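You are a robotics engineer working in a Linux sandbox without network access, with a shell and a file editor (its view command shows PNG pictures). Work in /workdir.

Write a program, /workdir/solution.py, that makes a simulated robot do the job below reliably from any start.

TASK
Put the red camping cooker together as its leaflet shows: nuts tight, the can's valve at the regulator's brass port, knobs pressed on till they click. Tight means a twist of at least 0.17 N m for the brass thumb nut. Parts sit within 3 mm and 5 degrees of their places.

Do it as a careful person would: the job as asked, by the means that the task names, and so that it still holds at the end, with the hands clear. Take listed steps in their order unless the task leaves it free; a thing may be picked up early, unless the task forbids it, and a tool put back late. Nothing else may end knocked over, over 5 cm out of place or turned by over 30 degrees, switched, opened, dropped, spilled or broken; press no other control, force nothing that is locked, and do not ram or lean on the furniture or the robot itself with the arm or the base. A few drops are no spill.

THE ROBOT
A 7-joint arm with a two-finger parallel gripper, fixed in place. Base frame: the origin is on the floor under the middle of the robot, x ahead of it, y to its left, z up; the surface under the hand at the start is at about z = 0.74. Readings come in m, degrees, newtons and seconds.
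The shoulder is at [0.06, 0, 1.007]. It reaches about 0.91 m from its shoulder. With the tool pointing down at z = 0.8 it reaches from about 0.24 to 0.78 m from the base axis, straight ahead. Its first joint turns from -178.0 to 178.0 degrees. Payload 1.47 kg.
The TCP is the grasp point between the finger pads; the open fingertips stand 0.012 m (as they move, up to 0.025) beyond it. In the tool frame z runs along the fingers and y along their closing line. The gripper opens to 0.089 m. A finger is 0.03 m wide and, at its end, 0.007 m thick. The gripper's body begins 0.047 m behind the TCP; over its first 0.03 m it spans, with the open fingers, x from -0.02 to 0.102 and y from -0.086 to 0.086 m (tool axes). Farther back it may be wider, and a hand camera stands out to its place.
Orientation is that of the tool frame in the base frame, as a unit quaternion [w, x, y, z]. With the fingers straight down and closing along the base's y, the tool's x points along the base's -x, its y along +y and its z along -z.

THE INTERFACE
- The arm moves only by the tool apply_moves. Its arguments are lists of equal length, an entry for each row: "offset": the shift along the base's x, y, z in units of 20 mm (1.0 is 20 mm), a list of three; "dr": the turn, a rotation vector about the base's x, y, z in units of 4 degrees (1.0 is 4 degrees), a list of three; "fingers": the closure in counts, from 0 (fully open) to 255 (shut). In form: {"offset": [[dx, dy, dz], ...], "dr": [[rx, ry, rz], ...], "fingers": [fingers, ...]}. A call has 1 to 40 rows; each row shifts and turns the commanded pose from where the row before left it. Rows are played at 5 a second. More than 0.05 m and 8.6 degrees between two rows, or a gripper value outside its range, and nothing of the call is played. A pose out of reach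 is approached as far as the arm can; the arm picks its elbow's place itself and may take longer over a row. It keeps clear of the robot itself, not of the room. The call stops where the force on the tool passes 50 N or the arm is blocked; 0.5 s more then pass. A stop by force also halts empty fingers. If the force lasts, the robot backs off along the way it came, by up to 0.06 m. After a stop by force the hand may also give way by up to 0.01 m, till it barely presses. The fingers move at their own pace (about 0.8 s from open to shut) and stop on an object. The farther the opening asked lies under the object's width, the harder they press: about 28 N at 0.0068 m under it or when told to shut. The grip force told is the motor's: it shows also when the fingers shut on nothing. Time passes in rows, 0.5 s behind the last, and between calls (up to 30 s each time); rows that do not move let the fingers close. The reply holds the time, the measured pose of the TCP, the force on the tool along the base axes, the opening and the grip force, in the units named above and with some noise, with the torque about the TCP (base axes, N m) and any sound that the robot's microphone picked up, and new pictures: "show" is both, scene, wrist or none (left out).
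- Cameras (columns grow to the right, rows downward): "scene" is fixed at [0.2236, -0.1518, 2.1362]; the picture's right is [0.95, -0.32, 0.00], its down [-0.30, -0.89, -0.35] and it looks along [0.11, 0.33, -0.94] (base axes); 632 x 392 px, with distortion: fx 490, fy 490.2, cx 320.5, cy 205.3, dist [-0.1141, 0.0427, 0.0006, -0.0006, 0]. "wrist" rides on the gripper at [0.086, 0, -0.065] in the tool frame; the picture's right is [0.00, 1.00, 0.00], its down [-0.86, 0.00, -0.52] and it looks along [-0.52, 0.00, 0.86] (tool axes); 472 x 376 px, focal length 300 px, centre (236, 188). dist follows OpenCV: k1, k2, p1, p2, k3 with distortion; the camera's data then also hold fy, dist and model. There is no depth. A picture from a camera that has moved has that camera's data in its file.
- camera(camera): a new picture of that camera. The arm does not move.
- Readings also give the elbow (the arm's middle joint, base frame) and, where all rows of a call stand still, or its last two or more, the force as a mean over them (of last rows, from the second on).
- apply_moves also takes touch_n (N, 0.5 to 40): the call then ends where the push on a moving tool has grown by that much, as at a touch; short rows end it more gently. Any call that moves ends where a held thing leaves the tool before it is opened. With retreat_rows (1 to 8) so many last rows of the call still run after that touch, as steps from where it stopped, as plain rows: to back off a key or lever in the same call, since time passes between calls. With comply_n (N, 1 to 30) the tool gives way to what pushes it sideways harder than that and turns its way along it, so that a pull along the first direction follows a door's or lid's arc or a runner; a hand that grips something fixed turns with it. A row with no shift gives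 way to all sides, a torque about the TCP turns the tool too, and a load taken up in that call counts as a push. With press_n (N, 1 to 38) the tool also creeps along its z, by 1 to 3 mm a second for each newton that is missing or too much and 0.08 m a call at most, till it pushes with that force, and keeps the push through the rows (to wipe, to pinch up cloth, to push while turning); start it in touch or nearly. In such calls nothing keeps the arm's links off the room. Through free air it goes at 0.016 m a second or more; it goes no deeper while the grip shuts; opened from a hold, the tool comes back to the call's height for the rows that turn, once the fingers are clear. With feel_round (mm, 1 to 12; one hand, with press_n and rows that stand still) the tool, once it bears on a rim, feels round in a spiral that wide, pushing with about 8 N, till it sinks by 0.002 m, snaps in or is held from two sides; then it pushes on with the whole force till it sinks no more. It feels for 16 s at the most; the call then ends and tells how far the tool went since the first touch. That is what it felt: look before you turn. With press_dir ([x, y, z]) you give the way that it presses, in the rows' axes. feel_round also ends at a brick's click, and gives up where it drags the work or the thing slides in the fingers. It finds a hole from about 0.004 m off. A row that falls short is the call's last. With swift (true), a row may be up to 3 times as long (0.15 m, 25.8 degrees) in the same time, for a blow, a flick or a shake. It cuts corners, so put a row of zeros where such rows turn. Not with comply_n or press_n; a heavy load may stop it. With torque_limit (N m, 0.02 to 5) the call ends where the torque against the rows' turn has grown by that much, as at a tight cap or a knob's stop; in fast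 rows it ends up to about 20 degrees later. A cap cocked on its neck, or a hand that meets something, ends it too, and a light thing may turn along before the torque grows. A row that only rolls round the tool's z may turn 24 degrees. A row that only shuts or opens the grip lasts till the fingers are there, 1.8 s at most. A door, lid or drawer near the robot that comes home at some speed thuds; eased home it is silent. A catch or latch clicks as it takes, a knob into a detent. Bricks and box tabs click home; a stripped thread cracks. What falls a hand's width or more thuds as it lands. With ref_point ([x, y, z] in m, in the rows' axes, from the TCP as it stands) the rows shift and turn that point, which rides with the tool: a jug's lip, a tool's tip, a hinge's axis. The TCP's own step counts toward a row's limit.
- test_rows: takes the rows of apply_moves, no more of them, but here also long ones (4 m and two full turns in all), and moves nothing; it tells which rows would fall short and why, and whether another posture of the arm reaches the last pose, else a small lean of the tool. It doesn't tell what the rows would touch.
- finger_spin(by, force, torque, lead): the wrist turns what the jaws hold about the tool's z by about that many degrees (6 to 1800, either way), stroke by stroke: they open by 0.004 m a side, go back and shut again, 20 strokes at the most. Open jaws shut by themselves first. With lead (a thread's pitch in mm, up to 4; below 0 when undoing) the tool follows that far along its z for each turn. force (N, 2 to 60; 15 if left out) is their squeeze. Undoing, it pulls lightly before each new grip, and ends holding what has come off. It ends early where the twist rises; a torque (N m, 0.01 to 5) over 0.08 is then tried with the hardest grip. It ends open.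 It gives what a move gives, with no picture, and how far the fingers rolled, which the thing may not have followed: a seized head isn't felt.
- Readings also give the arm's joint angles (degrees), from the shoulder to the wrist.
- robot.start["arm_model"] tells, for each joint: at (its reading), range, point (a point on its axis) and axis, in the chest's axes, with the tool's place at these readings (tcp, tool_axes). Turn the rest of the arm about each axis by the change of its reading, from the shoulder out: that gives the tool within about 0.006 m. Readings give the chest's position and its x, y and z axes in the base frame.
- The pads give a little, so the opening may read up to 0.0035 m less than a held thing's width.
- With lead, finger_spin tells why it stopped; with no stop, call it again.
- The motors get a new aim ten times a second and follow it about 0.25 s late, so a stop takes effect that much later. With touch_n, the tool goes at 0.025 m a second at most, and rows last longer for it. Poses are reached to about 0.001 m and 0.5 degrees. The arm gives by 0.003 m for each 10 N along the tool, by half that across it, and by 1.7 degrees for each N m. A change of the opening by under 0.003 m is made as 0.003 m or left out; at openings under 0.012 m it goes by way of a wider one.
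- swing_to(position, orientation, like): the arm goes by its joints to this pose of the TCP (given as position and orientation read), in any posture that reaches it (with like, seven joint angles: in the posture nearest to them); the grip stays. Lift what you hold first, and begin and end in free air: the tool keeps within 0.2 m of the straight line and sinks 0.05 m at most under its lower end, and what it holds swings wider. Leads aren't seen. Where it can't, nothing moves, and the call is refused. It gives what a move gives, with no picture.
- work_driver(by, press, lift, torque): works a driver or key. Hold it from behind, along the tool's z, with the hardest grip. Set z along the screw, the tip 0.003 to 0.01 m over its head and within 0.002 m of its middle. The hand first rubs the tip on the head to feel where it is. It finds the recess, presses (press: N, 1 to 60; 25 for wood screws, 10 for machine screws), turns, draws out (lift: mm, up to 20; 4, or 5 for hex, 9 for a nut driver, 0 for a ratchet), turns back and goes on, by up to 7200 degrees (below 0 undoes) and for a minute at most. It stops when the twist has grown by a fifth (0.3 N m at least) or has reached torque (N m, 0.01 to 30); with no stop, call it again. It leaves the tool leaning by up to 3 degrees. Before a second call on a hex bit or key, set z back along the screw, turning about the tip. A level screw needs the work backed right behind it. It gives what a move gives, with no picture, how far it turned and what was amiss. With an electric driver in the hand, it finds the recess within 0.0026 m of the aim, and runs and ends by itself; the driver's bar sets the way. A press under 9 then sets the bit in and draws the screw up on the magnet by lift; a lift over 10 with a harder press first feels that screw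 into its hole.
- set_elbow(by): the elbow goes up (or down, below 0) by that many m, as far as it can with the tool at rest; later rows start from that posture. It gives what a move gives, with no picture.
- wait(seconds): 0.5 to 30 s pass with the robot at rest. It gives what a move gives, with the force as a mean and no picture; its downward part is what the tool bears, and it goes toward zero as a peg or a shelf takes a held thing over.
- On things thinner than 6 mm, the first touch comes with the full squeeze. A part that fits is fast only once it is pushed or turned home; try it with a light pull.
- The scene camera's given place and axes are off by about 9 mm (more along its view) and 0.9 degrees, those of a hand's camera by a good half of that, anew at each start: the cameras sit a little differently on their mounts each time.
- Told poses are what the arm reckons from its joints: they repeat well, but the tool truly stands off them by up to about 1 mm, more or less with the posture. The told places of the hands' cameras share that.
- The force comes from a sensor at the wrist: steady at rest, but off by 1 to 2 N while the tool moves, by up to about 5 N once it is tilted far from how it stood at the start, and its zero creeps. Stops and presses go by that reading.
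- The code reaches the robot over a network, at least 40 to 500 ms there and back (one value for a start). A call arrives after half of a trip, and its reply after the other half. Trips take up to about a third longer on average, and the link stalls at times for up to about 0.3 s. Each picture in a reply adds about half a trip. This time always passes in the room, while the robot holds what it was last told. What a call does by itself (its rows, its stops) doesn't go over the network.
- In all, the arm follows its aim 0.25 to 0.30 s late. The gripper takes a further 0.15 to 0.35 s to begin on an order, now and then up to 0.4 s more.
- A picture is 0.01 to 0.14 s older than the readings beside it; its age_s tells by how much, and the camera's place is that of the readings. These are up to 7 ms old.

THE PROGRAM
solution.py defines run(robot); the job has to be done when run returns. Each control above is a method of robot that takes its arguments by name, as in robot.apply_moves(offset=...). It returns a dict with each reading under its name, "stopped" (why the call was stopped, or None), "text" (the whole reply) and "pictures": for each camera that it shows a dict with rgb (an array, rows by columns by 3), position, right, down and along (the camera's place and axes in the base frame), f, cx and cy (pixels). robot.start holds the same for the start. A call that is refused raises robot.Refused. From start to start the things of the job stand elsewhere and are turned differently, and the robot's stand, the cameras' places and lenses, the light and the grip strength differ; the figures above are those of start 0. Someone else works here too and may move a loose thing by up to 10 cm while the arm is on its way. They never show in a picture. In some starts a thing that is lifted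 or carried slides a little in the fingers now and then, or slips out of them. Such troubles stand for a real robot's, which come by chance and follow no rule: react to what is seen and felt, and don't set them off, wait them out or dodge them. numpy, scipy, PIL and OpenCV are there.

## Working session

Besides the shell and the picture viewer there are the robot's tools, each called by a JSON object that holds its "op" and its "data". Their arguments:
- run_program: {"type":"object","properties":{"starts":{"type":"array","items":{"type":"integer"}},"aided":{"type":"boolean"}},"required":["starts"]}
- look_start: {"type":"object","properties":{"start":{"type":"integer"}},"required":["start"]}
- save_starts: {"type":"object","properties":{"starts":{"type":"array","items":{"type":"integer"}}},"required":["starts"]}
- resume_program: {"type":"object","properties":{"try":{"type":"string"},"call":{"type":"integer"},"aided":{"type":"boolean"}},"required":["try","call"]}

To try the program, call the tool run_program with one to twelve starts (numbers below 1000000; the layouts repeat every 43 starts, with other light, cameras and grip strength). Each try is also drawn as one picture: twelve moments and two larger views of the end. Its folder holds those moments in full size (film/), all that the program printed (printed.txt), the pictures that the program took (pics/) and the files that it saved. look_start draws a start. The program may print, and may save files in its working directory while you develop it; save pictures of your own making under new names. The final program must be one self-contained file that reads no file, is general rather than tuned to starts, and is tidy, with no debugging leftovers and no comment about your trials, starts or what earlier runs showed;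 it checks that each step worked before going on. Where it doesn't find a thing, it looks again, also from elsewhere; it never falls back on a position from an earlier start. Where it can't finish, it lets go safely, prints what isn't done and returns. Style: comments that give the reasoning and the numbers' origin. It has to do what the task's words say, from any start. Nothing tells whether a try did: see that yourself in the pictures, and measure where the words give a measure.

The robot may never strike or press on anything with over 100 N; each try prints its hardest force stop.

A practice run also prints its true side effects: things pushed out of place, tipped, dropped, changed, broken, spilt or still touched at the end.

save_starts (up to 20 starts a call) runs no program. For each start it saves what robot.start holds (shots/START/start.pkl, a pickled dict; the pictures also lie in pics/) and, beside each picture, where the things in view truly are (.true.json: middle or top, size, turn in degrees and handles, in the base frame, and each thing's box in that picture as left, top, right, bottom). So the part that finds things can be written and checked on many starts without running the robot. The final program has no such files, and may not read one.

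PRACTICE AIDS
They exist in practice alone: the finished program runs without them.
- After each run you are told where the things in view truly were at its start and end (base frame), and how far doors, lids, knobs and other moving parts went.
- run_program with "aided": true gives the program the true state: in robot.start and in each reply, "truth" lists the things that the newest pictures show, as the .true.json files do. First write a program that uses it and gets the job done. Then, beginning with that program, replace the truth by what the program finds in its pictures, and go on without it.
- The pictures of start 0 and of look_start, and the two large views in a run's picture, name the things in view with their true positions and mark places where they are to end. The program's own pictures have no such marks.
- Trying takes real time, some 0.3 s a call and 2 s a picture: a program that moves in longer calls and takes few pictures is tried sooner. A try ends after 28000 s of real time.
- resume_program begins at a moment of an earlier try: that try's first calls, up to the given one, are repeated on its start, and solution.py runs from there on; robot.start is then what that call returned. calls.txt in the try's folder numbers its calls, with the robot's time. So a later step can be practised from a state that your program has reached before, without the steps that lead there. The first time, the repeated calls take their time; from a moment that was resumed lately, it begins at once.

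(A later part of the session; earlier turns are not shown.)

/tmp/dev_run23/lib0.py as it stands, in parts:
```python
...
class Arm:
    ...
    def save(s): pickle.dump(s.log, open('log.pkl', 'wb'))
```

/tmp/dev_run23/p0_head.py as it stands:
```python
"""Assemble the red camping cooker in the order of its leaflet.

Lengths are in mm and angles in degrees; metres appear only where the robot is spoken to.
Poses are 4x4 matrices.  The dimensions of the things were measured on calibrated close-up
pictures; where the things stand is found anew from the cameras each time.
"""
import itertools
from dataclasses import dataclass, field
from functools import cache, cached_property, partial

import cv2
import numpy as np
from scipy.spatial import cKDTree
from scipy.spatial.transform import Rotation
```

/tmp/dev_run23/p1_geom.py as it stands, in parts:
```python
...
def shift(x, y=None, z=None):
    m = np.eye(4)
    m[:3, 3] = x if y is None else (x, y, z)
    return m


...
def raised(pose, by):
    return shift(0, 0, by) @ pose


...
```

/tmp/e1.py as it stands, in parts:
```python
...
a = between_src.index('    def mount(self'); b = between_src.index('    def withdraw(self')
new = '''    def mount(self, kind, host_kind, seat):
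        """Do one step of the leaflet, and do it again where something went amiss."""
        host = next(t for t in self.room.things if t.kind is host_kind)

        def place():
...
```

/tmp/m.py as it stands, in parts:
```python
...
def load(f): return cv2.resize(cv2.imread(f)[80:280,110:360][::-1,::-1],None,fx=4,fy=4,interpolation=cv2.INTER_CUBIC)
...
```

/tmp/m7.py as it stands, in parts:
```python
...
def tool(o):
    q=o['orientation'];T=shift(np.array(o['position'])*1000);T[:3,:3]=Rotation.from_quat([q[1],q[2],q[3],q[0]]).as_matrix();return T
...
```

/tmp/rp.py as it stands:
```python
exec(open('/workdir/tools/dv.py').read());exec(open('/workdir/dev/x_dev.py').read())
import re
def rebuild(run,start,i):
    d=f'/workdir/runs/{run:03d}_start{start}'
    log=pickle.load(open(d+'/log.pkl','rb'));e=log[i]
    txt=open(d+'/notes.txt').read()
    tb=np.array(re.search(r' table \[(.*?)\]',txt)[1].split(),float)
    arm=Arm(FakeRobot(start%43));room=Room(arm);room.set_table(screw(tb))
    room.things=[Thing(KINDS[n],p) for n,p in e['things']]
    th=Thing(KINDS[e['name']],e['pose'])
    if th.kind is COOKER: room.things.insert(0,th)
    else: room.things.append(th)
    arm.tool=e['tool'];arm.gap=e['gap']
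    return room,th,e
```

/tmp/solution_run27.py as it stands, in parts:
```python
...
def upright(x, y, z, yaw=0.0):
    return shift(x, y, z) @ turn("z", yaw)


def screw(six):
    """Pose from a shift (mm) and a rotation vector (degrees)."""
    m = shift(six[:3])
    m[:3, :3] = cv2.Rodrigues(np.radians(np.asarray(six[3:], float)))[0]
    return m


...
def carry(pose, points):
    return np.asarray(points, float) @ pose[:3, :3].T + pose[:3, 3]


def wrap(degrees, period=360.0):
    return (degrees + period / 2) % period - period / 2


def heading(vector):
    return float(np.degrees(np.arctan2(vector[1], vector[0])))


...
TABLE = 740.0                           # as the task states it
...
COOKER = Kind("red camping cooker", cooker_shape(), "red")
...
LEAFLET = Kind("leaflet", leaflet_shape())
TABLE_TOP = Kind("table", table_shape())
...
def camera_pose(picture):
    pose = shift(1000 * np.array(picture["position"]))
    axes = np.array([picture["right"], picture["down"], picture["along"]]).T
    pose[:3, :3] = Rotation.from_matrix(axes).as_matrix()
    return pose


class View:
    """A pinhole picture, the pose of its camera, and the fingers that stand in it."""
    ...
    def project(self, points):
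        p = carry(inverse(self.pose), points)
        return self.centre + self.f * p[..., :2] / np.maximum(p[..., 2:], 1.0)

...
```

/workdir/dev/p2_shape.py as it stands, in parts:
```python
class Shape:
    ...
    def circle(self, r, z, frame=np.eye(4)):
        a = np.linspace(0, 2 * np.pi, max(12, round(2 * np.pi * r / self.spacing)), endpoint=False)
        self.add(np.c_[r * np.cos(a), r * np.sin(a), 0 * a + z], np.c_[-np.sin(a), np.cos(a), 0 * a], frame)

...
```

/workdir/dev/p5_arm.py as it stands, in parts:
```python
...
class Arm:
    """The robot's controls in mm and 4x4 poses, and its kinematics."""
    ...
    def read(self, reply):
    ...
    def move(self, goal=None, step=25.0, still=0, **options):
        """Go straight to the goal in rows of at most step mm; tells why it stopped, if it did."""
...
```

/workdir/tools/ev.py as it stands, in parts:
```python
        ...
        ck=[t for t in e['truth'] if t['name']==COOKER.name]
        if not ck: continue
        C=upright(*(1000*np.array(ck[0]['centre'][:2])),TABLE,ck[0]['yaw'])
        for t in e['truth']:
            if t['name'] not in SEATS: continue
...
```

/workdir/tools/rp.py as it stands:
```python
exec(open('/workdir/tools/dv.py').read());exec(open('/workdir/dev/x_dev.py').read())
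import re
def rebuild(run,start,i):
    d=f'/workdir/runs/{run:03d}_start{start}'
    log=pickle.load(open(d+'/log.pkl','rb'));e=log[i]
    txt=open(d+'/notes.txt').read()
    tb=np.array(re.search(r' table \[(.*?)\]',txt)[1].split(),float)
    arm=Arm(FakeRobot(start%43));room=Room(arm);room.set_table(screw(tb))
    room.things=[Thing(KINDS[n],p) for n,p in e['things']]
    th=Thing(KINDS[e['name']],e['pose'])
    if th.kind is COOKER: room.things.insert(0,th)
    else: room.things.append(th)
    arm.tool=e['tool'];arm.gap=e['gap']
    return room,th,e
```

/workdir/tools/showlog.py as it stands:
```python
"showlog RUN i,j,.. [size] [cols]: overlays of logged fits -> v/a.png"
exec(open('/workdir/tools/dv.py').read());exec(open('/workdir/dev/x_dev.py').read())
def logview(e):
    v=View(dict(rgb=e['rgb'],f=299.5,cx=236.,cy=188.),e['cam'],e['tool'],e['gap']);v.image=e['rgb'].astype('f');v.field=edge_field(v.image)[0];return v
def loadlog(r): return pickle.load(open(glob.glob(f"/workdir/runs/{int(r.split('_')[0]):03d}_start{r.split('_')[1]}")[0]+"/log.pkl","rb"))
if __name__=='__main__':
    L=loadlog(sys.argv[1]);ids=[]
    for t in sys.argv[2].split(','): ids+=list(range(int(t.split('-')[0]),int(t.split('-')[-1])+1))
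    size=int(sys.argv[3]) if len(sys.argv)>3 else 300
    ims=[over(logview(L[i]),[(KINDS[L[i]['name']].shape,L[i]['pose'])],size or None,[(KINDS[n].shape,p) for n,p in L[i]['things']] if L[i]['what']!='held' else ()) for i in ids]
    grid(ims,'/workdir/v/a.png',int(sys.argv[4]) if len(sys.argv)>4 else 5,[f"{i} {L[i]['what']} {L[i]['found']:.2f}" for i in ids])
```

```bash
cd /workdir && python3 - <<'EOF'
s=open('tools/ev.py').read()
s=s.replace("""        C=upright(*(1000*np.array(ck[0]['centre'][:2])),TABLE,ck[0]['yaw'])
""","""        own=e['pose'] if e['name']==COOKER.name else [p for n,p in e['things'] if n==COOKER.name][0]
        yaw=ck[0]['yaw']+np.clip(wrap(heading(own[:3,0])-ck[0]['yaw']),-.5,.5)
        C=upright(*(1000*np.array(ck[0]['centre'][:2])),TABLE,yaw)
""")
s=s.replace("""    out=[]
""","""    out=[]
    if os.environ.get('K'): print(f.split('/')[-2],[v[0] for (n,i),v in last.items() if os.environ['K'] in n],[l.split('[')[1][:18] for l in open(f.replace('log.pkl','notes.txt')) if ' sits ' in l and os.environ['K'] in l]);continue
""")
open('tools/ev.py','w').write(s)
EOF
K=can python3 tools/ev.py 23 27; python3 tools/ev.py 27; for f in runs/02[37]_start*/notes.txt; do python3 - $f <<'EOF'
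import sys,re,numpy as np
t=open(sys.argv[1]).read()
g=lambda p:np.array(re.search(p,t)[1].split(),float)
c=g(r' mount \[.*?\] \[(.*?)\]');T=g(r' table \[(.*?)\]');l=g(r' leaflet \[(.*?)\]');a=np.radians(T[5]);d=c[:2]-T[:2]
ct=np.array([d@[np.cos(a),np.sin(a)],d@[-np.sin(a),np.cos(a)]])
print(sys.argv[1][5:16],'cooker',ct.round(),'leaflet',l[:2].round(),'rel',(l[:2]-ct).round(),l[5],re.search(r' leaflet \[.*?\] (\S+)',t)[1])
EOF
done
```

```text
027_start60 12 black burner top0 [ 2.   0.9 -1. ] tilt0 yaw0
027_start62 16 
027_start64 15 
027_start66 16 red bay cover0 [-2.2 -1.7  1. ] tilt0 yaw0
027_start67 14 
027_start68 6 
027_start69 11 
027_start71 15 black burner top0 [-0.5 -2.1 -1. ] tilt0 yaw0; slim butane can0 [-0.4  2.9  0. ] tilt0 yaw0
027_start72 16 wind guard ring0 [ 2.5 -0.2  0. ] tilt0 yaw0; black pan arm3 [1.4 1.9 0. ] tilt0 yaw0; orange spark button0 [ 2.1 -1.2  0.5] tilt0 yaw0
027_start73 15 wind guard ring0 [0.8 2.6 0. ] tilt0 yaw0; black pan arm0 [2.3 1.1 0. ] tilt0 yaw0; black pan arm1 [ 1.8 -1.9  0. ] tilt0 yaw1
burner body          10 mean [ 0.1 -0.2 -0.1  0.   0. ] sd [0.5 0.8 0.  0.  0. ] max [1.  1.5 0.1 0.  0. ]
steel drip plate     10 mean [ 0.2  0.2 -0.5  0.   0.2] sd [0.6 1.  0.  0.  0.4] max [1.3 1.6 0.5 0.  1. ]
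brass thumb nut      20 mean [-0.1 -0.2  0.   0.   0. ] sd [0.5 0.5 0.  0.  0. ] max [0.8 1.2 0.  0.  0. ]
brass flame ring     10 mean [ 0.1 -0.1 -0.9  0.   0. ] sd [0.7 0.9 0.  0.  0. ] max [1.2 1.5 0.9 0.  0. ]
black burner top     10 mean [ 0.2  0.1 -1.   0.   0. ] sd [1. 1. 0. 0. 0.] max [2.  2.1 1.  0.  0. ]
wind guard ring      9 mean [0.1 0.7 0.  0.  0. ] sd [1.  1.3 0.  0.  0. ] max [2.5 2.6 0.  0.  0. ]
black pan arm        36 mean [ 0.6  0.1  0.   0.  -0.2] sd [0.9 0.9 0.  0.  0.6] max [2.3 2.2 0.  0.  1. ]
gas regulator        8 mean [0.2 0.6 0.  0.  0. ] sd [0.5 0.7 0.  0.  0.5] max [1. 2. 0. 0. 1.]
slim butane can      7 mean [-0.4  1.2  0.   0.   0. ] sd [0.5 0.9 0.  0.  0. ] max [1.2 2.9 0.  0.  0. ]
red bay cover        7 mean [-0.3 -0.4  1.   0.   0. ] sd [1.  0.7 0.  0.  0.5] max [2.2 1.7 1.  0.  1. ]
orange spark button  3 mean [ 0.3 -0.5  0.5  0.   0. ] sd [1.3 0.5 0.  0.  0. ] max [2.1 1.2 0.5 0.  0. ]
black gas knob       6 mean [0.4 0.2 0.  0.  0. ] sd [0.7 0.5 0.  0.  0. ] max [1.5 0.9 0.  0.  0. ]
023_start10 cooker [ 21. -95.] leaflet [-10. 141.] rel [-30. 236.] 0.1 0.72
023_start11 cooker [-14. -53.] leaflet [-129.  317.] rel [-115.  370.] -3.8 0.56
023_start13 cooker [-28. -63.] leaflet [-10. 139.] rel [ 18. 202.] -0.1 0.73
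023_start14 cooker [-14. -38.] leaflet [-10. 140.] rel [  4. 178.] -0.0 0.67
023_start16 cooker [ -8. -49.] leaflet [-60. 131.] rel [-52. 180.] 0.5 0.66
023_start18 cooker [ -4. -48.] leaflet [-10. 147.] rel [ -7. 195.] 0.4 0.55
023_start22 cooker [-13. -64.] leaflet [-62. 126.] rel [-49. 189.] 3.3 0.68
023_start27 cooker [ -8. -44.] leaflet [-78.  99.] rel [-70. 142.] 0.6 0.53
023_start4/ cooker [-10. -81.] leaflet [ 21. 134.] rel [ 31. 215.] 0.4 0.75
023_start5/ cooker [-30. -54.] leaflet [-11. 140.] rel [ 19. 194.] 0.2 0.71
023_start8/ cooker [  2. -73.] leaflet [ -9. 140.] rel [-11. 214.] -0.1 0.81
023_start9/ cooker [ -7. -62.] leaflet [-77. 129.] rel [-70. 190.] -1.3 0.78
027_start60 cooker [-12. -57.] leaflet [-50. 137.] rel [-38. 194.] -0.8 0.81
027_start62 cooker [   5. -101.] leaflet [ -7. 135.] rel [-11. 236.] -0.7 0.82
027_start64 cooker [ 10. -41.] leaflet [ -8. 144.] rel [-18. 185.] -0.3 0.50
027_start66 cooker [-16. -42.] leaflet [-160.  100.] rel [-145.  142.] 4.3 0.50
027_start67 cooker [ -5. -68.] leaflet [-10. 141.] rel [ -4. 209.] 0.0 0.74
027_start68 cooker [ -0. -71.] leaflet [-73. 106.] rel [-73. 178.] 5.9 0.68
027_start69 cooker [ -9. -81.] leaflet [ -8. 140.] rel [  1. 221.] -0.3 0.75
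027_start71 cooker [-14. -31.] leaflet [106. 108.] rel [120. 138.] -1.6 0.47
027_start72 cooker [  7. -51.] leaflet [-108.  116.] rel [-116.  167.] -3.0 0.68
027_start73 cooker [  2. -76.] leaflet [ -2. 133.] rel [ -4. 209.] 0.7 0.74Traceback (most recent call last):
  File "/workdir/tools/ev.py", line 14, in <module>
    own=e['pose'] if e['name']==COOKER.name else [p for n,p in e['things'] if n==COOKER.name][0]
                                                 ~~~~~~~~~~~~~~~~~~~~~~~~~~~~~~~~~~~~~~~~~~~~^^^
IndexError: list index out of range
```

```bash
cd /workdir && sed -i "s/        if not ck: continue/        if not ck or e['what']=='drop': continue/" tools/ev.py && K=can python3 tools/ev.py 23 27 | cut -c1-120; cat > /tmp/a.py <<'EOF'
exec(open('/workdir/tools/rp.py').read())
from PIL import Image
ims=[]
for r,s in ((23,11),(23,27),(27,66),(27,71),(27,72),(27,68)):
    d=f'/workdir/runs/{r:03d}_start{s}';t=open(d+'/notes.txt').read();g=lambda p:np.array(re.search(p,t)[1].split(),float)
    T=screw(g(r' table \[(.*?)\]'));L=T@screw(g(r' leaflet \[(.*?)\]'))
    f=sorted(glob.glob(d+'/pics/*scene.json'))[0];p=json.load(open(f));p['rgb']=np.array(Image.open(f[:-4]+'png').convert('RGB'))
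    v=View(p,camera_pose(p));im=v.image.clip(0,255).astype('u1').copy()
    for sh,P,c in ((LEAFLET.shape,L,(255,0,255)),(TABLE_TOP.shape,T,(0,255,0))):
        for u in v.project(carry(P,sh.points)): cv2.circle(im,(int(u[0]),int(u[1])),1,c,-1)
    ims.append(im[:300,110:530])
Image.fromarray(np.vstack([np.hstack(ims[:3]),np.hstack(ims[3:])])).save('/workdir/v/a.png')
EOF
python3 /tmp/a.py
```

```text
023_start10 [array([-0.4,  1.7,  0. ])] ['-0.4  0.   1.  -0.']
023_start11 [array([-1.3,  1.5,  0. ])] ['-0.5  0.3  1.  -0.']
023_start13 [array([-0.5,  2.6,  0. ])] ['-0.4  1.1  1.4  0.']
023_start14 [array([-0.2,  0.6,  0. ])] ['-0.4  0.4  1.3  0.']
023_start16 [] []
023_start18 [] []
023_start22 [array([-0.3,  0.6,  0. ])] ['-0.6  0.5  1.8  0.']
023_start27 [array([-1.4,  1.4,  0. ])] ['-0.4 -0.1  1.3  0.']
023_start4 [array([-0.5,  0.5,  0. ])] ['-0.7  0.3  1.2  0.']
023_start5 [array([ 0.5, -2.3,  0. ])] ['-0.5 -2.6  1.1 -0.']
023_start8 [array([-1. ,  0.6,  0. ])] ['-0.5 -0.2  1.2  0.']
023_start9 [array([ 0.5, -1.1,  0. ])] ['-0.3 -1.5  0.8 -0.']
027_start60 [] []
027_start62 [array([0.1, 0.5, 0. ])] ['-0.5 -0.3  1.1 -0.']
027_start64 [array([-1.2,  0.5,  0. ])] ['-0.2 -0.1  1.   0.']
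027_start66 [array([-0.8,  1.8,  0. ])] ['-0.5  0.6  1.2  0.']
027_start67 [array([-0.4,  0.3,  0. ])] ['-0.8 -1.   1.4  0.']
027_start68 [] []
027_start69 [] []
027_start71 [array([-0.4,  2.9,  0. ])] ['-0.7  1.   1.9 -0.']
027_start72 [array([0.1, 1.8, 0. ])] ['-0.6 -0.1  1.4  0.']
027_start73 [array([0.2, 0.4, 0. ])] ['-1.1 -1.   1.8 -0.']
```

View /workdir/v/a.png

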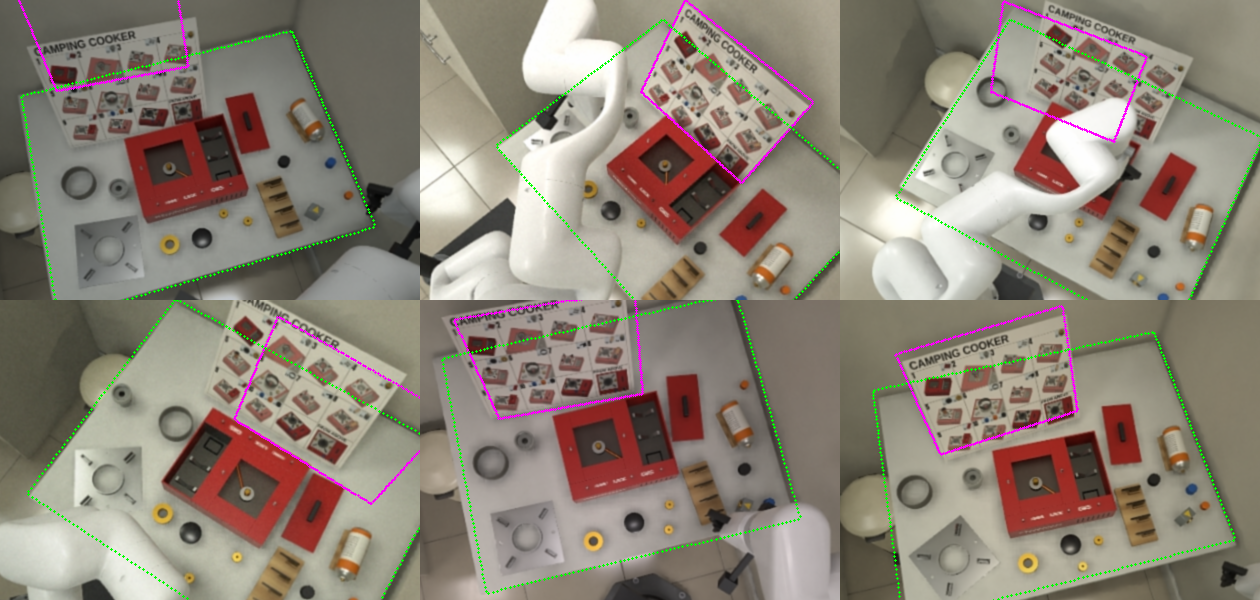

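```bash
cd /workdir && python3 -c "
import json,glob
for f in glob.glob('shots/3/*/*.true.json')+glob.glob('shots/3/*.true.json'):
    for t in json.load(open(f)) if isinstance(json.load(open(f)),list) else json.load(open(f)).get('things',[]):
        if 'can' in t['name'] or 'leaf' in t['name']: print(t)
" | head -3; awk '$2>1224 && $2<1243' runs/027_start64/calls.txt; cat dev/p0_head.py dev/p1_geom.py dev/p2_shape.py dev/p5_arm.py | grep -vE '^\s*note\(' > /tmp/base.py; cp /tmp/base.py solution.py; cat >> solution.py <<'EOF'
def run(robot):
    np.set_printoptions(precision=1, suppress=True)
    arm = Arm.__new__(Arm); arm.robot = robot; arm.clicked = False; arm.opening = 0; arm.read(robot.start)
    p0 = arm.tool[:3, 3].copy()
    for force in (12, 20, 28, 34, 38):
        for k in range(2):
            if arm.clicked: break
            side = 0.2 * arm.force * (1, 1, 0)
            arm.move(shift(side) @ arm.tool, still=6, press_n=force, press_dir=[0, 0, -1])
            print(force, arm.tool[:3, 3] - p0, arm.force, arm.reply["stopped"], arm.reply.get("heard"))
    arm.move(raised(arm.tool, 25), step=8)
EOF
```

```text
{'name': 'slim butane can', 'centre': [0.55, -0.341, 0.771], 'size': [0.05, 0.05, 0.137], 'yaw': -93.0, 'tilt': 90, 'foot_top_z': [0.746, 0.796], 'box': [39, 127, 101, 229]}
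{'name': 'slim butane can', 'centre': [0.55, -0.341, 0.771], 'size': [0.05, 0.05, 0.137], 'yaw': -93.0, 'tilt': 90, 'foot_top_z': [0.746, 0.796], 'box': [359, 132, 399, 157]}
543 1226.3 s apply_moves
544 1228.1 s apply_moves
545 1230.3 s apply_moves
546 1232.5 s apply_moves
547 1234.5 s apply_moves
548 1237.0 s apply_moves
549 1239.5 s apply_moves
550 1242.1 s apply_moves
```

{"op": "resume_program", "data": {"try": "027_start64", "call": 548, "aided": true}}

```text
start 64: the program ran to its end; ended at 1250 s after 6 calls; force stops 0; side effects: none; picture: runs/031_start64/film.png
truly, at the start (base frame, m): red camping cooker middle [0.413, 0.43, 0.784], turned -146.0 degrees; burner body middle [0.285, 0.668, 0.767], turned -21.0 degrees; brass flame ring middle [0.168, 0.359, 0.749], turned -41.0 degrees; black burner top middle [0.211, 0.273, 0.748], turned -13.0 degrees; steel drip plate middle [0.081, 0.52, 0.748], turned -55.0 degrees; wind guard ring middle [0.119, 0.723, 0.754], turned 128.0 degrees; black pan arm middle [0.392, 0.134, 0.774], turned -45.0 degrees; black pan arm middle [0.422, 0.164, 0.774], turned -45.0 degrees; black pan arm middle [0.451, 0.194, 0.774], turned -45.0 degrees; black pan arm middle [0.481, 0.223, 0.774], turned -45.0 degrees; gas regulator middle [0.459, 0.033, 0.767], turned 47.0 degrees; slim butane can middle [0.608, 0.174, 0.771], turned -40.0 degrees; red bay cover middle [0.612, 0.324, 0.753], turned -45.0 degrees; brass thumb nut middle [0.257, 0.21, 0.751], turned -22.0 degrees; brass thumb nut middle [0.296, 0.262, 0.751], turned 134.0 degrees; black gas knob middle [0.505, 0.092, 0.75], turned 44.0 degrees
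truly, at the end (base frame, m): red camping cooker middle [0.413, 0.43, 0.784], turned -146.0 degrees; black burner top middle [0.461, 0.441, 0.837], turned -24.0 degrees; steel drip plate middle [0.46, 0.441, 0.824], turned -146.0 degrees; wind guard ring middle [0.46, 0.441, 0.833], turned 103.0 degrees; black pan arm middle [0.447, 0.377, 0.841], turned -101.0 degrees; black pan arm middle [0.523, 0.428, 0.841], turned -12.0 degrees; black pan arm middle [0.396, 0.454, 0.841], turned 169.0 degrees; red bay cover middle [0.342, 0.358, 0.822], turned 33.0 degrees; brass thumb nut middle [0.399, 0.401, 0.83], turned -33.0 degrees; black gas knob middle [0.505, 0.092, 0.75], turned 44.0 degrees; blue lock knob middle [0.343, 0.499, 0.828], turned 85.0 degrees; cooker leaflet middle [0.596, 0.639, 0.873], turned -45.0 degrees; pan arm holder middle [0.438, 0.176, 0.752], turned -45.0 degrees; cartridge rest middle [0.614, 0.18, 0.746], turned -41.0 degrees
12 [ 0.4  1.  -0.7] [-2.9 -2.8 11.5] None None
12 [ 0.3  0.9 -0.6] [-2.2 -2.3 12.2] None None
20 [ 0.3  1.  -0.8] [-3.1 -5.6 19.3] None None
20 [ 0.3  0.7 -1. ] [-2.  -3.8 19.8] None None
28 [-0.1 -0.7 -1.8] [-3.8 -7.2 27.3] None snap
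```

```bash
cd /workdir && for s in 62 66 71 72 73; do echo "== $s"; awk '/way red bay cover/{p=1} /way orange/{p=0} p' runs/027_start$s/notes.txt | grep -E "way|held|cooker|lowered|pushed|felt|sits|SHIFT" | sed -E 's/stopped in row [0-9]+: the force on the tool.*/TOUCH/; s/ +/ /g; s/-0\. /0. /g; s/red (bay|camping) //; s/gap=[0-9.]+ //' | cut -c1-130; done
```

```text
== 62
 t=1075 way cover 0 0 2.14 0.26 False
 [133] t=1092 held cover d=[-0.4 0.4 0. 0.1 -0.1 -0.1] f=0.00 T[-0.8 0.1 0.8] tilt0/0 yaw-0
 [134] t=1101 held cover d=[-0.4 -0.4 0. 0. 0. 0. ] f=0.55 T[-0.1 0.6 0.6] tilt0/0 yaw0
 [135] t=1101 refit cooker d=[ 0.1 0.1 0.3 0. 0. 0. ] f=0.88 T[-0.5 0.9 -0.4] tilt0/0 yaw0
 [136] t=1103 held cover d=[-0.1 0. 0.1 0. 0. 0. ] f=0.56 T[0.1 0.3 0.9] tilt0/0 yaw0
 [137] t=1103 refit cooker d=[ 0. -0.2 -0.3 0. 0. 0. ] f=0.91 T[-0.5 1. -0.1] tilt0/0 yaw0
 t=1107 lowered [-0.2 -0.4 5.4] [-0.9 -0.9 0.2] TOUCH
 t=1109 pushed [0. -0.4 0.7] [-4.5 -2.1 5. ] None
 [138] t=1118 refit cooker d=[ 0.2 -0.1 0.1 0. 0. 0. ] f=0.88 T[-0.7 1.1 -0.2] tilt0/0 yaw0
 t=1118 sits cover [ 0.2 0.3 0.5 -0.2 0.1 -0.1] 0.72
== 66
 t=1100 way cover 0 0 2.08 0.27 False
 [133] t=1119 held cover d=[ 0.1 -0.1 0. 0. -0.1 -0.3] f=0.00 T[ 0.1 -0.3 0.6] tilt0/0 yaw-0
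 [134] t=1127 held cover d=[-0.6 -0.6 -0.1 0. 0. 0. ] f=0.61 T[1. 0.4 1.1] tilt0/0 yaw-0
 [135] t=1127 refit cooker d=[ 0. -0.4 -0.1 0. 0. 0. ] f=0.89 T[-1. -0.6 -0.2] tilt0/0 yaw-0
 [136] t=1130 held cover d=[-0.2 0. 0.1 0. 0.2 0. ] f=0.62 T[0.6 0.3 0. ] tilt0/0 yaw0
 [137] t=1130 refit cooker d=[-0.1 0. 0.3 0. 0. 0. ] f=0.87 T[-0.9 -0.6 -0.5] tilt0/0 yaw-0
 t=1135 lowered [-0.7 0.1 5.9] [-1.6 0.1 0.1] TOUCH
 t=1137 pushed [-0.7 0. 3.2] [-7.8 1.7 6.5] None
 t=1145 felt [-4.3 0.8 -0.8] [-1.1 -0.2 7.1] stopped in row 5: it sank and bears again, or is held from two sides; the commanded p
 [138] t=1155 refit cooker d=[-0.9 0.2 -0.6 0. 0. -0.2] f=0.78 T[-1. -0.8 0. ] tilt0/0 yaw0
 t=1155 sits cover [-0.8 -2.5 0. 0.1 0. 0. ] 0.70
 [140] t=1163 refit cooker d=[-0.3 0. 0.1 0. 0. 0. ] f=0.82 T[-0.7 -0.9 0. ] tilt0/0 yaw0
 t=1163 sits cover [-1.2 -1.9 0.8 -0.2 0. -0.2] 0.66
== 71
 t=1164 way cover 0 0 2.06 0.24 False
 [138] t=1184 held cover d=[ 0.3 -0.3 0. 0.2 0.3 0.2] f=0.00 T[0.6 0.1 1. ] tilt0/0 yaw-0
 [139] t=1194 held cover d=[-0.4 -0.9 -0.5 -0.4 0.4 0. ] f=0.36 T[0.5 0.9 1. ] tilt0/1 yaw-0
 [140] t=1194 refit cooker d=[ 0.4 0.1 1.5 0. 0. 0. ] f=0.81 T[ 0.7 0.8 -0.7] tilt0/0 yaw-0
 [141] t=1197 held cover d=[ 0.4 0. 0.4 -0.3 0.3 0. ] f=0.43 T[0.5 0. 1.6] tilt1/0 yaw-0
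 [142] t=1197 refit cooker d=[-0.2 0.6 0. 0. 0. 0. ] f=0.80 T[ 0.9 0.2 -0.7] tilt0/0 yaw-0
 t=1203 lowered [ 0.5 -0.5 -0.1] [ 1.3 -0.1 1.1] TOUCH
 [143] t=1213 refit cooker d=[ 0. -0.2 0. 0. 0. -0.1] f=0.75 T[ 0.9 0.4 -0.7] tilt0/0 yaw0
 t=1213 sits cover [ 0. -0.5 -0.8 0.1 0.6 -0.3] 0.62
== 72
 t=1121 way cover 0 0 3.86 0.35 False
 [133] t=1143 held cover d=[ 0.1 -0.1 0. 0. -0.1 -0.6] f=0.00 T[0.7 0.1 0.5] tilt0/0 yaw0
 [134] t=1150 held cover d=[0. -1. -0.2 0.4 -0.4 0. ] f=0.56 T[0. 1.5 0.7] tilt0/0 yaw-0
 [135] t=1150 refit cooker d=[ 0.1 -0.9 -0.4 0. 0. 0. ] f=0.66 T[-1. 0.9 0.3] tilt0/0 yaw0
 [136] t=1153 held cover d=[-0.2 0. 0. 0.2 -0.2 0. ] f=0.49 T[0.7 1.7 0.5] tilt1/0 yaw-0
 [137] t=1153 refit cooker d=[0.6 0.1 0.4 0. 0. 0. ] f=0.89 T[-1.6 0.8 -0.1] tilt0/0 yaw0
 t=1159 lowered [-0.5 0.5 4. ] [-0.1 -0.5 0.2] TOUCH
 t=1160 pushed [0. 1. 3.7] [-2.6 -1.3 6.9] None
 t=1170 felt [-1.1 1.1 -0.7] [-0.4 -0.3 6.6] stopped in row 5: it sank and bears again, or is held from two sides; the commanded p
 [138] t=1179 refit cooker d=[-0.4 0.5 -0.4 0. 0. 0. ] f=0.79 T[-1.2 0.3 0.3] tilt0/0 yaw0
 t=1179 sits cover [-0.7 0. 0.4 0. -0.2 0. ] 0.70
== 73
 t=1074 way cover 0 0 1.95 0.31 False
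 [133] t=1092 held cover d=[ 0. 0.3 0. 0.1 0. 0.3] f=0.00 T[0.1 0.2 0.6] tilt0/0 yaw0
 [134] t=1100 held cover d=[-0.8 0. 0. 0. -0.1 0. ] f=0.60 T[0.9 0.4 0.9] tilt0/0 yaw0
 [135] t=1100 refit cooker d=[ 0.1 -0.2 0.7 0. 0. 0. ] f=0.88 T[ 0.1 1.6 -0.2] tilt0/0 yaw-1
 [136] t=1103 held cover d=[-0.1 0.1 0.2 0. 0.2 0. ] f=0.58 T[ 0.7 -0.2 0.3] tilt0/0 yaw0
 [137] t=1103 refit cooker d=[ 0.3 -0.4 0.1 0. 0. 0. ] f=0.88 T[-0.1 2. -0.3] tilt0/0 yaw-1
 t=1107 lowered [0.9 0.6 6.9] [ 0.3 0.4 -0.1] TOUCH
 t=1109 pushed [1.3 1.3 4.2] [-1.6 2.6 5.7] None
 t=1121 felt [-0.9 2.5 -0.5] [0.2 1.7 6.5] stopped in row 5: it sank and bears again, or is held from two sides; the commanded pos
 [138] t=1131 refit cooker d=[-0.3 0.3 -0.2 0. 0. 0. ] f=0.84 T[ 0.1 1.7 -0.1] tilt0/0 yaw-1
 t=1131 sits cover [-1.8 -0.8 0.6 -0.2 -0.4 0.2] 0.67
```

```bash
cd /workdir && K=cover python3 tools/ev.py 23 27 | cut -c1-120; grep -o '"name": "red bay cover"[^}]*' shots/3/pics/*.true.json | head -1; for s in 10 11 13 14 22 27 4 5 8 9; do awk '/way red bay cover/{p=1} /way orange/{p=0} p' runs/023_start$s/notes.txt | grep -E "lowered|pushed|felt" | sed -E 's/ +/ /g;s/\].*/]/' | tr '\n' ' '; echo; done;  python3 tools/showlog.py 27_66 133,134,136,137,138,140 420 3
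```

```text
023_start10 [array([0.5, 0.2, 1. ])] ['-0.  -0.5  0.   0.']
023_start11 [array([ 0.2, -1.8,  1. ])] [' 0.6 -1.9  0.1  0.']
023_start13 [array([-1.5, -0.9,  1. ])] ['-1.  -1.9  0.1  0.']
023_start14 [array([ 0.4, -1.3,  1. ])] [' 0.6 -0.1  0.1 -0.']
023_start16 [] []
023_start18 [] []
023_start22 [array([ 1. , -0.4,  1. ])] [' 0.9  0.4 -0.2 -0.']
023_start27 [array([-0.5,  0.9,  1. ])] ['-0.1 -0.8 -0.3 -0.']
023_start4 [array([0.5, 0. , 1. ])] [' 0.2  0.2  0.  -0.']
023_start5 [array([ 0.9, -0.2,  1. ])] ['0.7 0.1 0.  0.1 0.']
023_start8 [array([-0.8,  0.2,  1. ])] ['-0.5 -0.2  0.2 -0.']
023_start9 [array([ 0.9, -1.6,  1. ])] [' 0.6 -0.8 -0.2 -0.']
027_start60 [] []
027_start62 [array([1.3, 0. , 1. ])] [' 0.2  0.3  0.5 -0.']
027_start64 [array([-0.6, -0.1,  1. ])] [' 0.1 -0.4  0.  -0.']
027_start66 [array([-2.2, -1.7,  1. ])] ['-0.8 -2.5 -0.   0.', '-1.2 -1.9  0.8 -0.']
027_start67 [array([-0.1, -0.2,  1. ])] ['-0.5  0.9  0.3  0.']
027_start68 [] []
027_start69 [] []
027_start71 [array([-0.1, -0.4,  1. ])] [' 0.  -0.5 -0.8  0.']
027_start72 [array([-0.6,  0.6,  1. ])] ['-0.7  0.   0.4 -0.']
027_start73 [array([ 0.3, -1.1,  1. ])] ['-1.8 -0.8  0.6 -0.']
shots/3/pics/000_scene.true.json:"name": "red bay cover", "centre": [0.587, -0.205, 0.753], "size": [0.09, 0.194, 0.026], "yaw": -92.0, "tilt": 0, "foot_top_z": [0.74, 0.766], "box": [327, 149, 382, 173]
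 t=1166 lowered [ 0.1 -0.3 0.6] 
 t=942 lowered [ 0. -0.1 5.5]  t=943 pushed [-0.3 -0.2 3.5]  t=954 felt [-1. -1.1 -1.2] 
 t=911 lowered [-0.4 0. 5.3]  t=913 pushed [-0.3 0.2 3.3]  t=920 felt [-1.5 2.3 -0.3] 
 t=952 lowered [ 0. -0.1 0.6] 
 t=924 lowered [-0.1 0.1 -0. ] 
 t=959 lowered [-0.4 -0.1 5.6]  t=960 pushed [-0.6 0.2 2.8]  t=968 felt [-0. 0.7 -0.8] 
 t=1000 lowered [-0.8 0.1 4.2]  t=1002 pushed [-0.3 -0.2 0.6] 
 t=991 lowered [0.4 0.3 0.4] 
 t=967 lowered [ 0. -0.2 5.1]  t=969 pushed [-0.2 -0.1 3.3]  t=977 felt [-0.7 1.4 -0.7] 
 t=1069 lowered [ 0.8 -0.1 0.9] 
```

View /workdir/v/a.png

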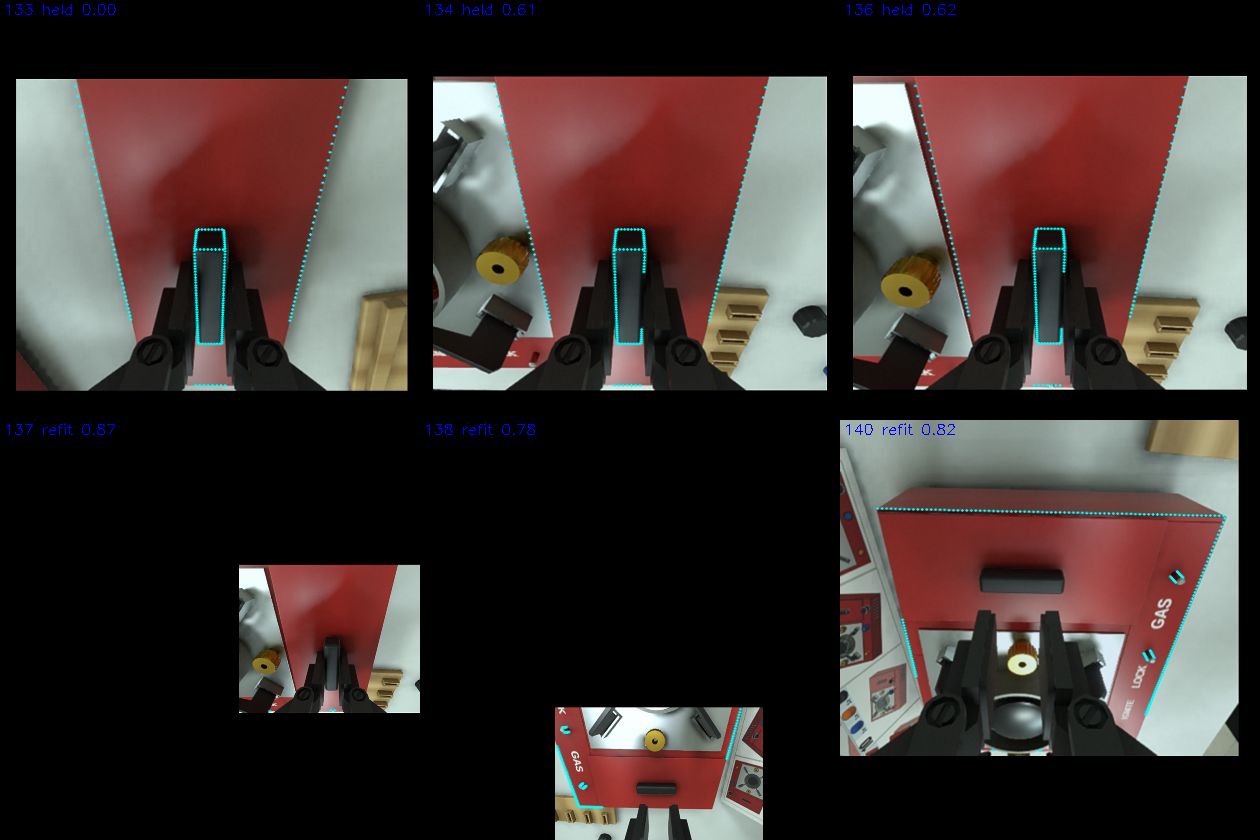

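```bash
cd /workdir && for s in 66 71 72; do grep -B2 -A3 SHIFTED runs/027_start$s/notes.txt | grep -E "SHIFTED|cooker|lowered|held" | sed -E 's/stopped in row [0-9]+: the force on the tool.*/TOUCH/; s/ +/ /g; s/-0\. /0. /g; s/red (bay|camping) //; s/gap=[0-9.]+ //' | cut -c1-120; echo; done; cat tools/showlog.py
```

```text
 t=425 SHIFTED [0. -3. 0. 0. 0. 0.5] 0.36
 [28] t=425 refit cooker d=[-2.7 0.2 0. 0. 0. 0.8] f=0.84 T[ 0.6 -0.6 -0.3] tilt0/0 yaw-0

 [33] t=449 held brass thumb nut d=[-0.3 0.5 0. 0. 0.2 -0.3] f=0.00 T[0.3 0.2 1. ] tilt0/0
 [34] t=457 held brass thumb nut d=[-0.1 -0.4 -0.2 0. 0. 0. ] f=0.60 T[1.1 0.5 1. ] tilt0/0
 t=457 SHIFTED [0. 1.4 0. 0. 0. 0. ] 0.40
 [35] t=457 refit cooker d=[-1.3 -1.8 -0.2 0. 0. 0. ] f=0.89 T[ 0.5 0.3 -0.1] tilt0/0 yaw0
 [36] t=459 held brass thumb nut d=[-0.1 -0.2 -0.2 0. 0. 0. ] f=0.61 T[0.8 0.7 1.2] tilt0/0
 [37] t=459 refit cooker d=[0. 0.1 -0.2 0. 0. 0. ] f=0.84 T[0.5 0.3 0.1] tilt0/0 yaw0
 [118] t=1080 held gas regulator d=[-0.1 0.1 0. 0. 0.2 0.2] f=0.00 T[ 0.4 -0.5 0.2] tilt0/0 yaw-1
 [119] t=1092 held gas regulator d=[ 0.4 -0.1 0.2 0. 0. 0. ] f=0.61 T[ 1. -0.1 -0.6] tilt0/0 yaw0
 t=1092 SHIFTED [-0.1 2.8 0. 0. 0. 0. ] 0.46
 [120] t=1092 refit cooker d=[-1.6 -1.8 0.3 0. 0. 0.2] f=0.79 T[ 2.1 0.7 -0.2] tilt0/0 yaw0
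 [121] t=1095 held gas regulator d=[ 0.4 0.3 0.4 0. 0. 0. ] f=0.53 T[ 0.2 -0.2 -0.4] tilt0/0 yaw0
 [122] t=1095 refit cooker d=[ 0.4 0. -0.1 0. 0. 0. ] f=0.76 T[ 1.7 0.7 0. ] tilt0/0 yaw0
 [148] t=1232 held orange spark button d=[ 0.1 -0.7 0. 0.1 0.1 -0.5] f=0.00 
 [149] t=1239 held orange spark button d=[ 0.1 -0.2 0.2 0. 0. 0. ] f=0.68 
 t=1239 SHIFTED [ 0.7 -0.7 0. 0. 0. 0. ] 0.34
 [150] t=1239 refit cooker d=[ 0.3 2.4 -0.6 0. 0. 0. ] f=0.73 T[ 0.6 -2. -0.1] tilt0/0 yaw0
 [151] t=1242 held orange spark button d=[ 0.1 0.2 0.2 0. 0. 0. ] f=0.73 
 [152] t=1242 refit cooker d=[-0.1 -0.1 -0.2 0. 0. 0. ] f=0.75 T[ 0.6 -1.9 0.1] tilt0/0 yaw0
 [158] t=1297 held blue lock knob d=[-0.1 -0.4 0. 0.2 0.1 0.2] f=0.00 
 [159] t=1307 held blue lock knob d=[ 0.4 0. 0.4 0. 0. 0. ] f=0.62 
 t=1307 SHIFTED [-0.1 2.8 0. 0. 0. 0.5] 0.47
 [160] t=1307 refit cooker d=[-0.9 -1.7 1.1 0. 0. 0.6] f=0.90 T[ 1.2 -1.3 -1.4] tilt0/0 yaw1
 [161] t=1310 held blue lock knob d=[ 0.3 0.2 0.3 0. 0. 0. ] f=0.62 
 [162] t=1310 refit cooker d=[ 0.3 -0.2 -0.3 0. 0. 0. ] f=0.90 T[ 0.9 -1.1 -1.1] tilt0/0 yaw1

 [143] t=1198 held orange spark button d=[0. 0.2 0. 0.1 0. 0.2] f=0.00 T[0.5 1. 1.1] tilt0/0
 [144] t=1208 held orange spark button d=[ 0.4 -0.2 0.1 0. 0. 0. ] f=0.90 T[-0.9 1.1 0.8] tilt0/0
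 t=1208 SHIFTED [ 1.4 -2.8 0. 0. 0. -1. ] 0.44
 [145] t=1208 refit cooker d=[-0.4 -3.1 0.2 0. 0. 0. ] f=0.90 T[-0.8 3.4 0.1] tilt0/0 yaw0
 [146] t=1211 held orange spark button d=[ 0.1 0. 0.2 0. 0. 0. ] f=0.90 T[-0.6 1.4 0.7] tilt0/0
 [147] t=1211 refit cooker d=[-0.3 0.2 0.4 0. 0. 0. ] f=0.88 T[-0.5 3.2 -0.3] tilt0/0 yaw0

"showlog RUN i,j,.. [size] [cols]: overlays of logged fits -> v/a.png"
exec(open('/workdir/tools/dv.py').read());exec(open('/workdir/dev/x_dev.py').read())
def logview(e):
    v=View(dict(rgb=e['rgb'],f=299.5,cx=236.,cy=188.),e['cam'],e['tool'],e['gap']);v.image=e['rgb'].astype('f');v.field=edge_field(v.image)[0];return v
def loadlog(r): return pickle.load(open(glob.glob(f"/workdir/runs/{int(r.split('_')[0]):03d}_start{r.split('_')[1]}")[0]+"/log.pkl","rb"))
if __name__=='__main__':
    L=loadlog(sys.argv[1]);ids=[]
    for t in sys.argv[2].split(','): ids+=list(range(int(t.split('-')[0]),int(t.split('-')[-1])+1))
    size=int(sys.argv[3]) if len(sys.argv)>3 else 300
    ims=[over(logview(L[i]),[(KINDS[L[i]['name']].shape,L[i]['pose'])],size or None,[(KINDS[n].shape,p) for n,p in L[i]['things']] if L[i]['what']!='held' else ()) for i in ids]
    grid(ims,'/workdir/v/a.png',int(sys.argv[4]) if len(sys.argv)>4 else 5,[f"{i} {L[i]['what']} {L[i]['found']:.2f}" for i in ids])
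```

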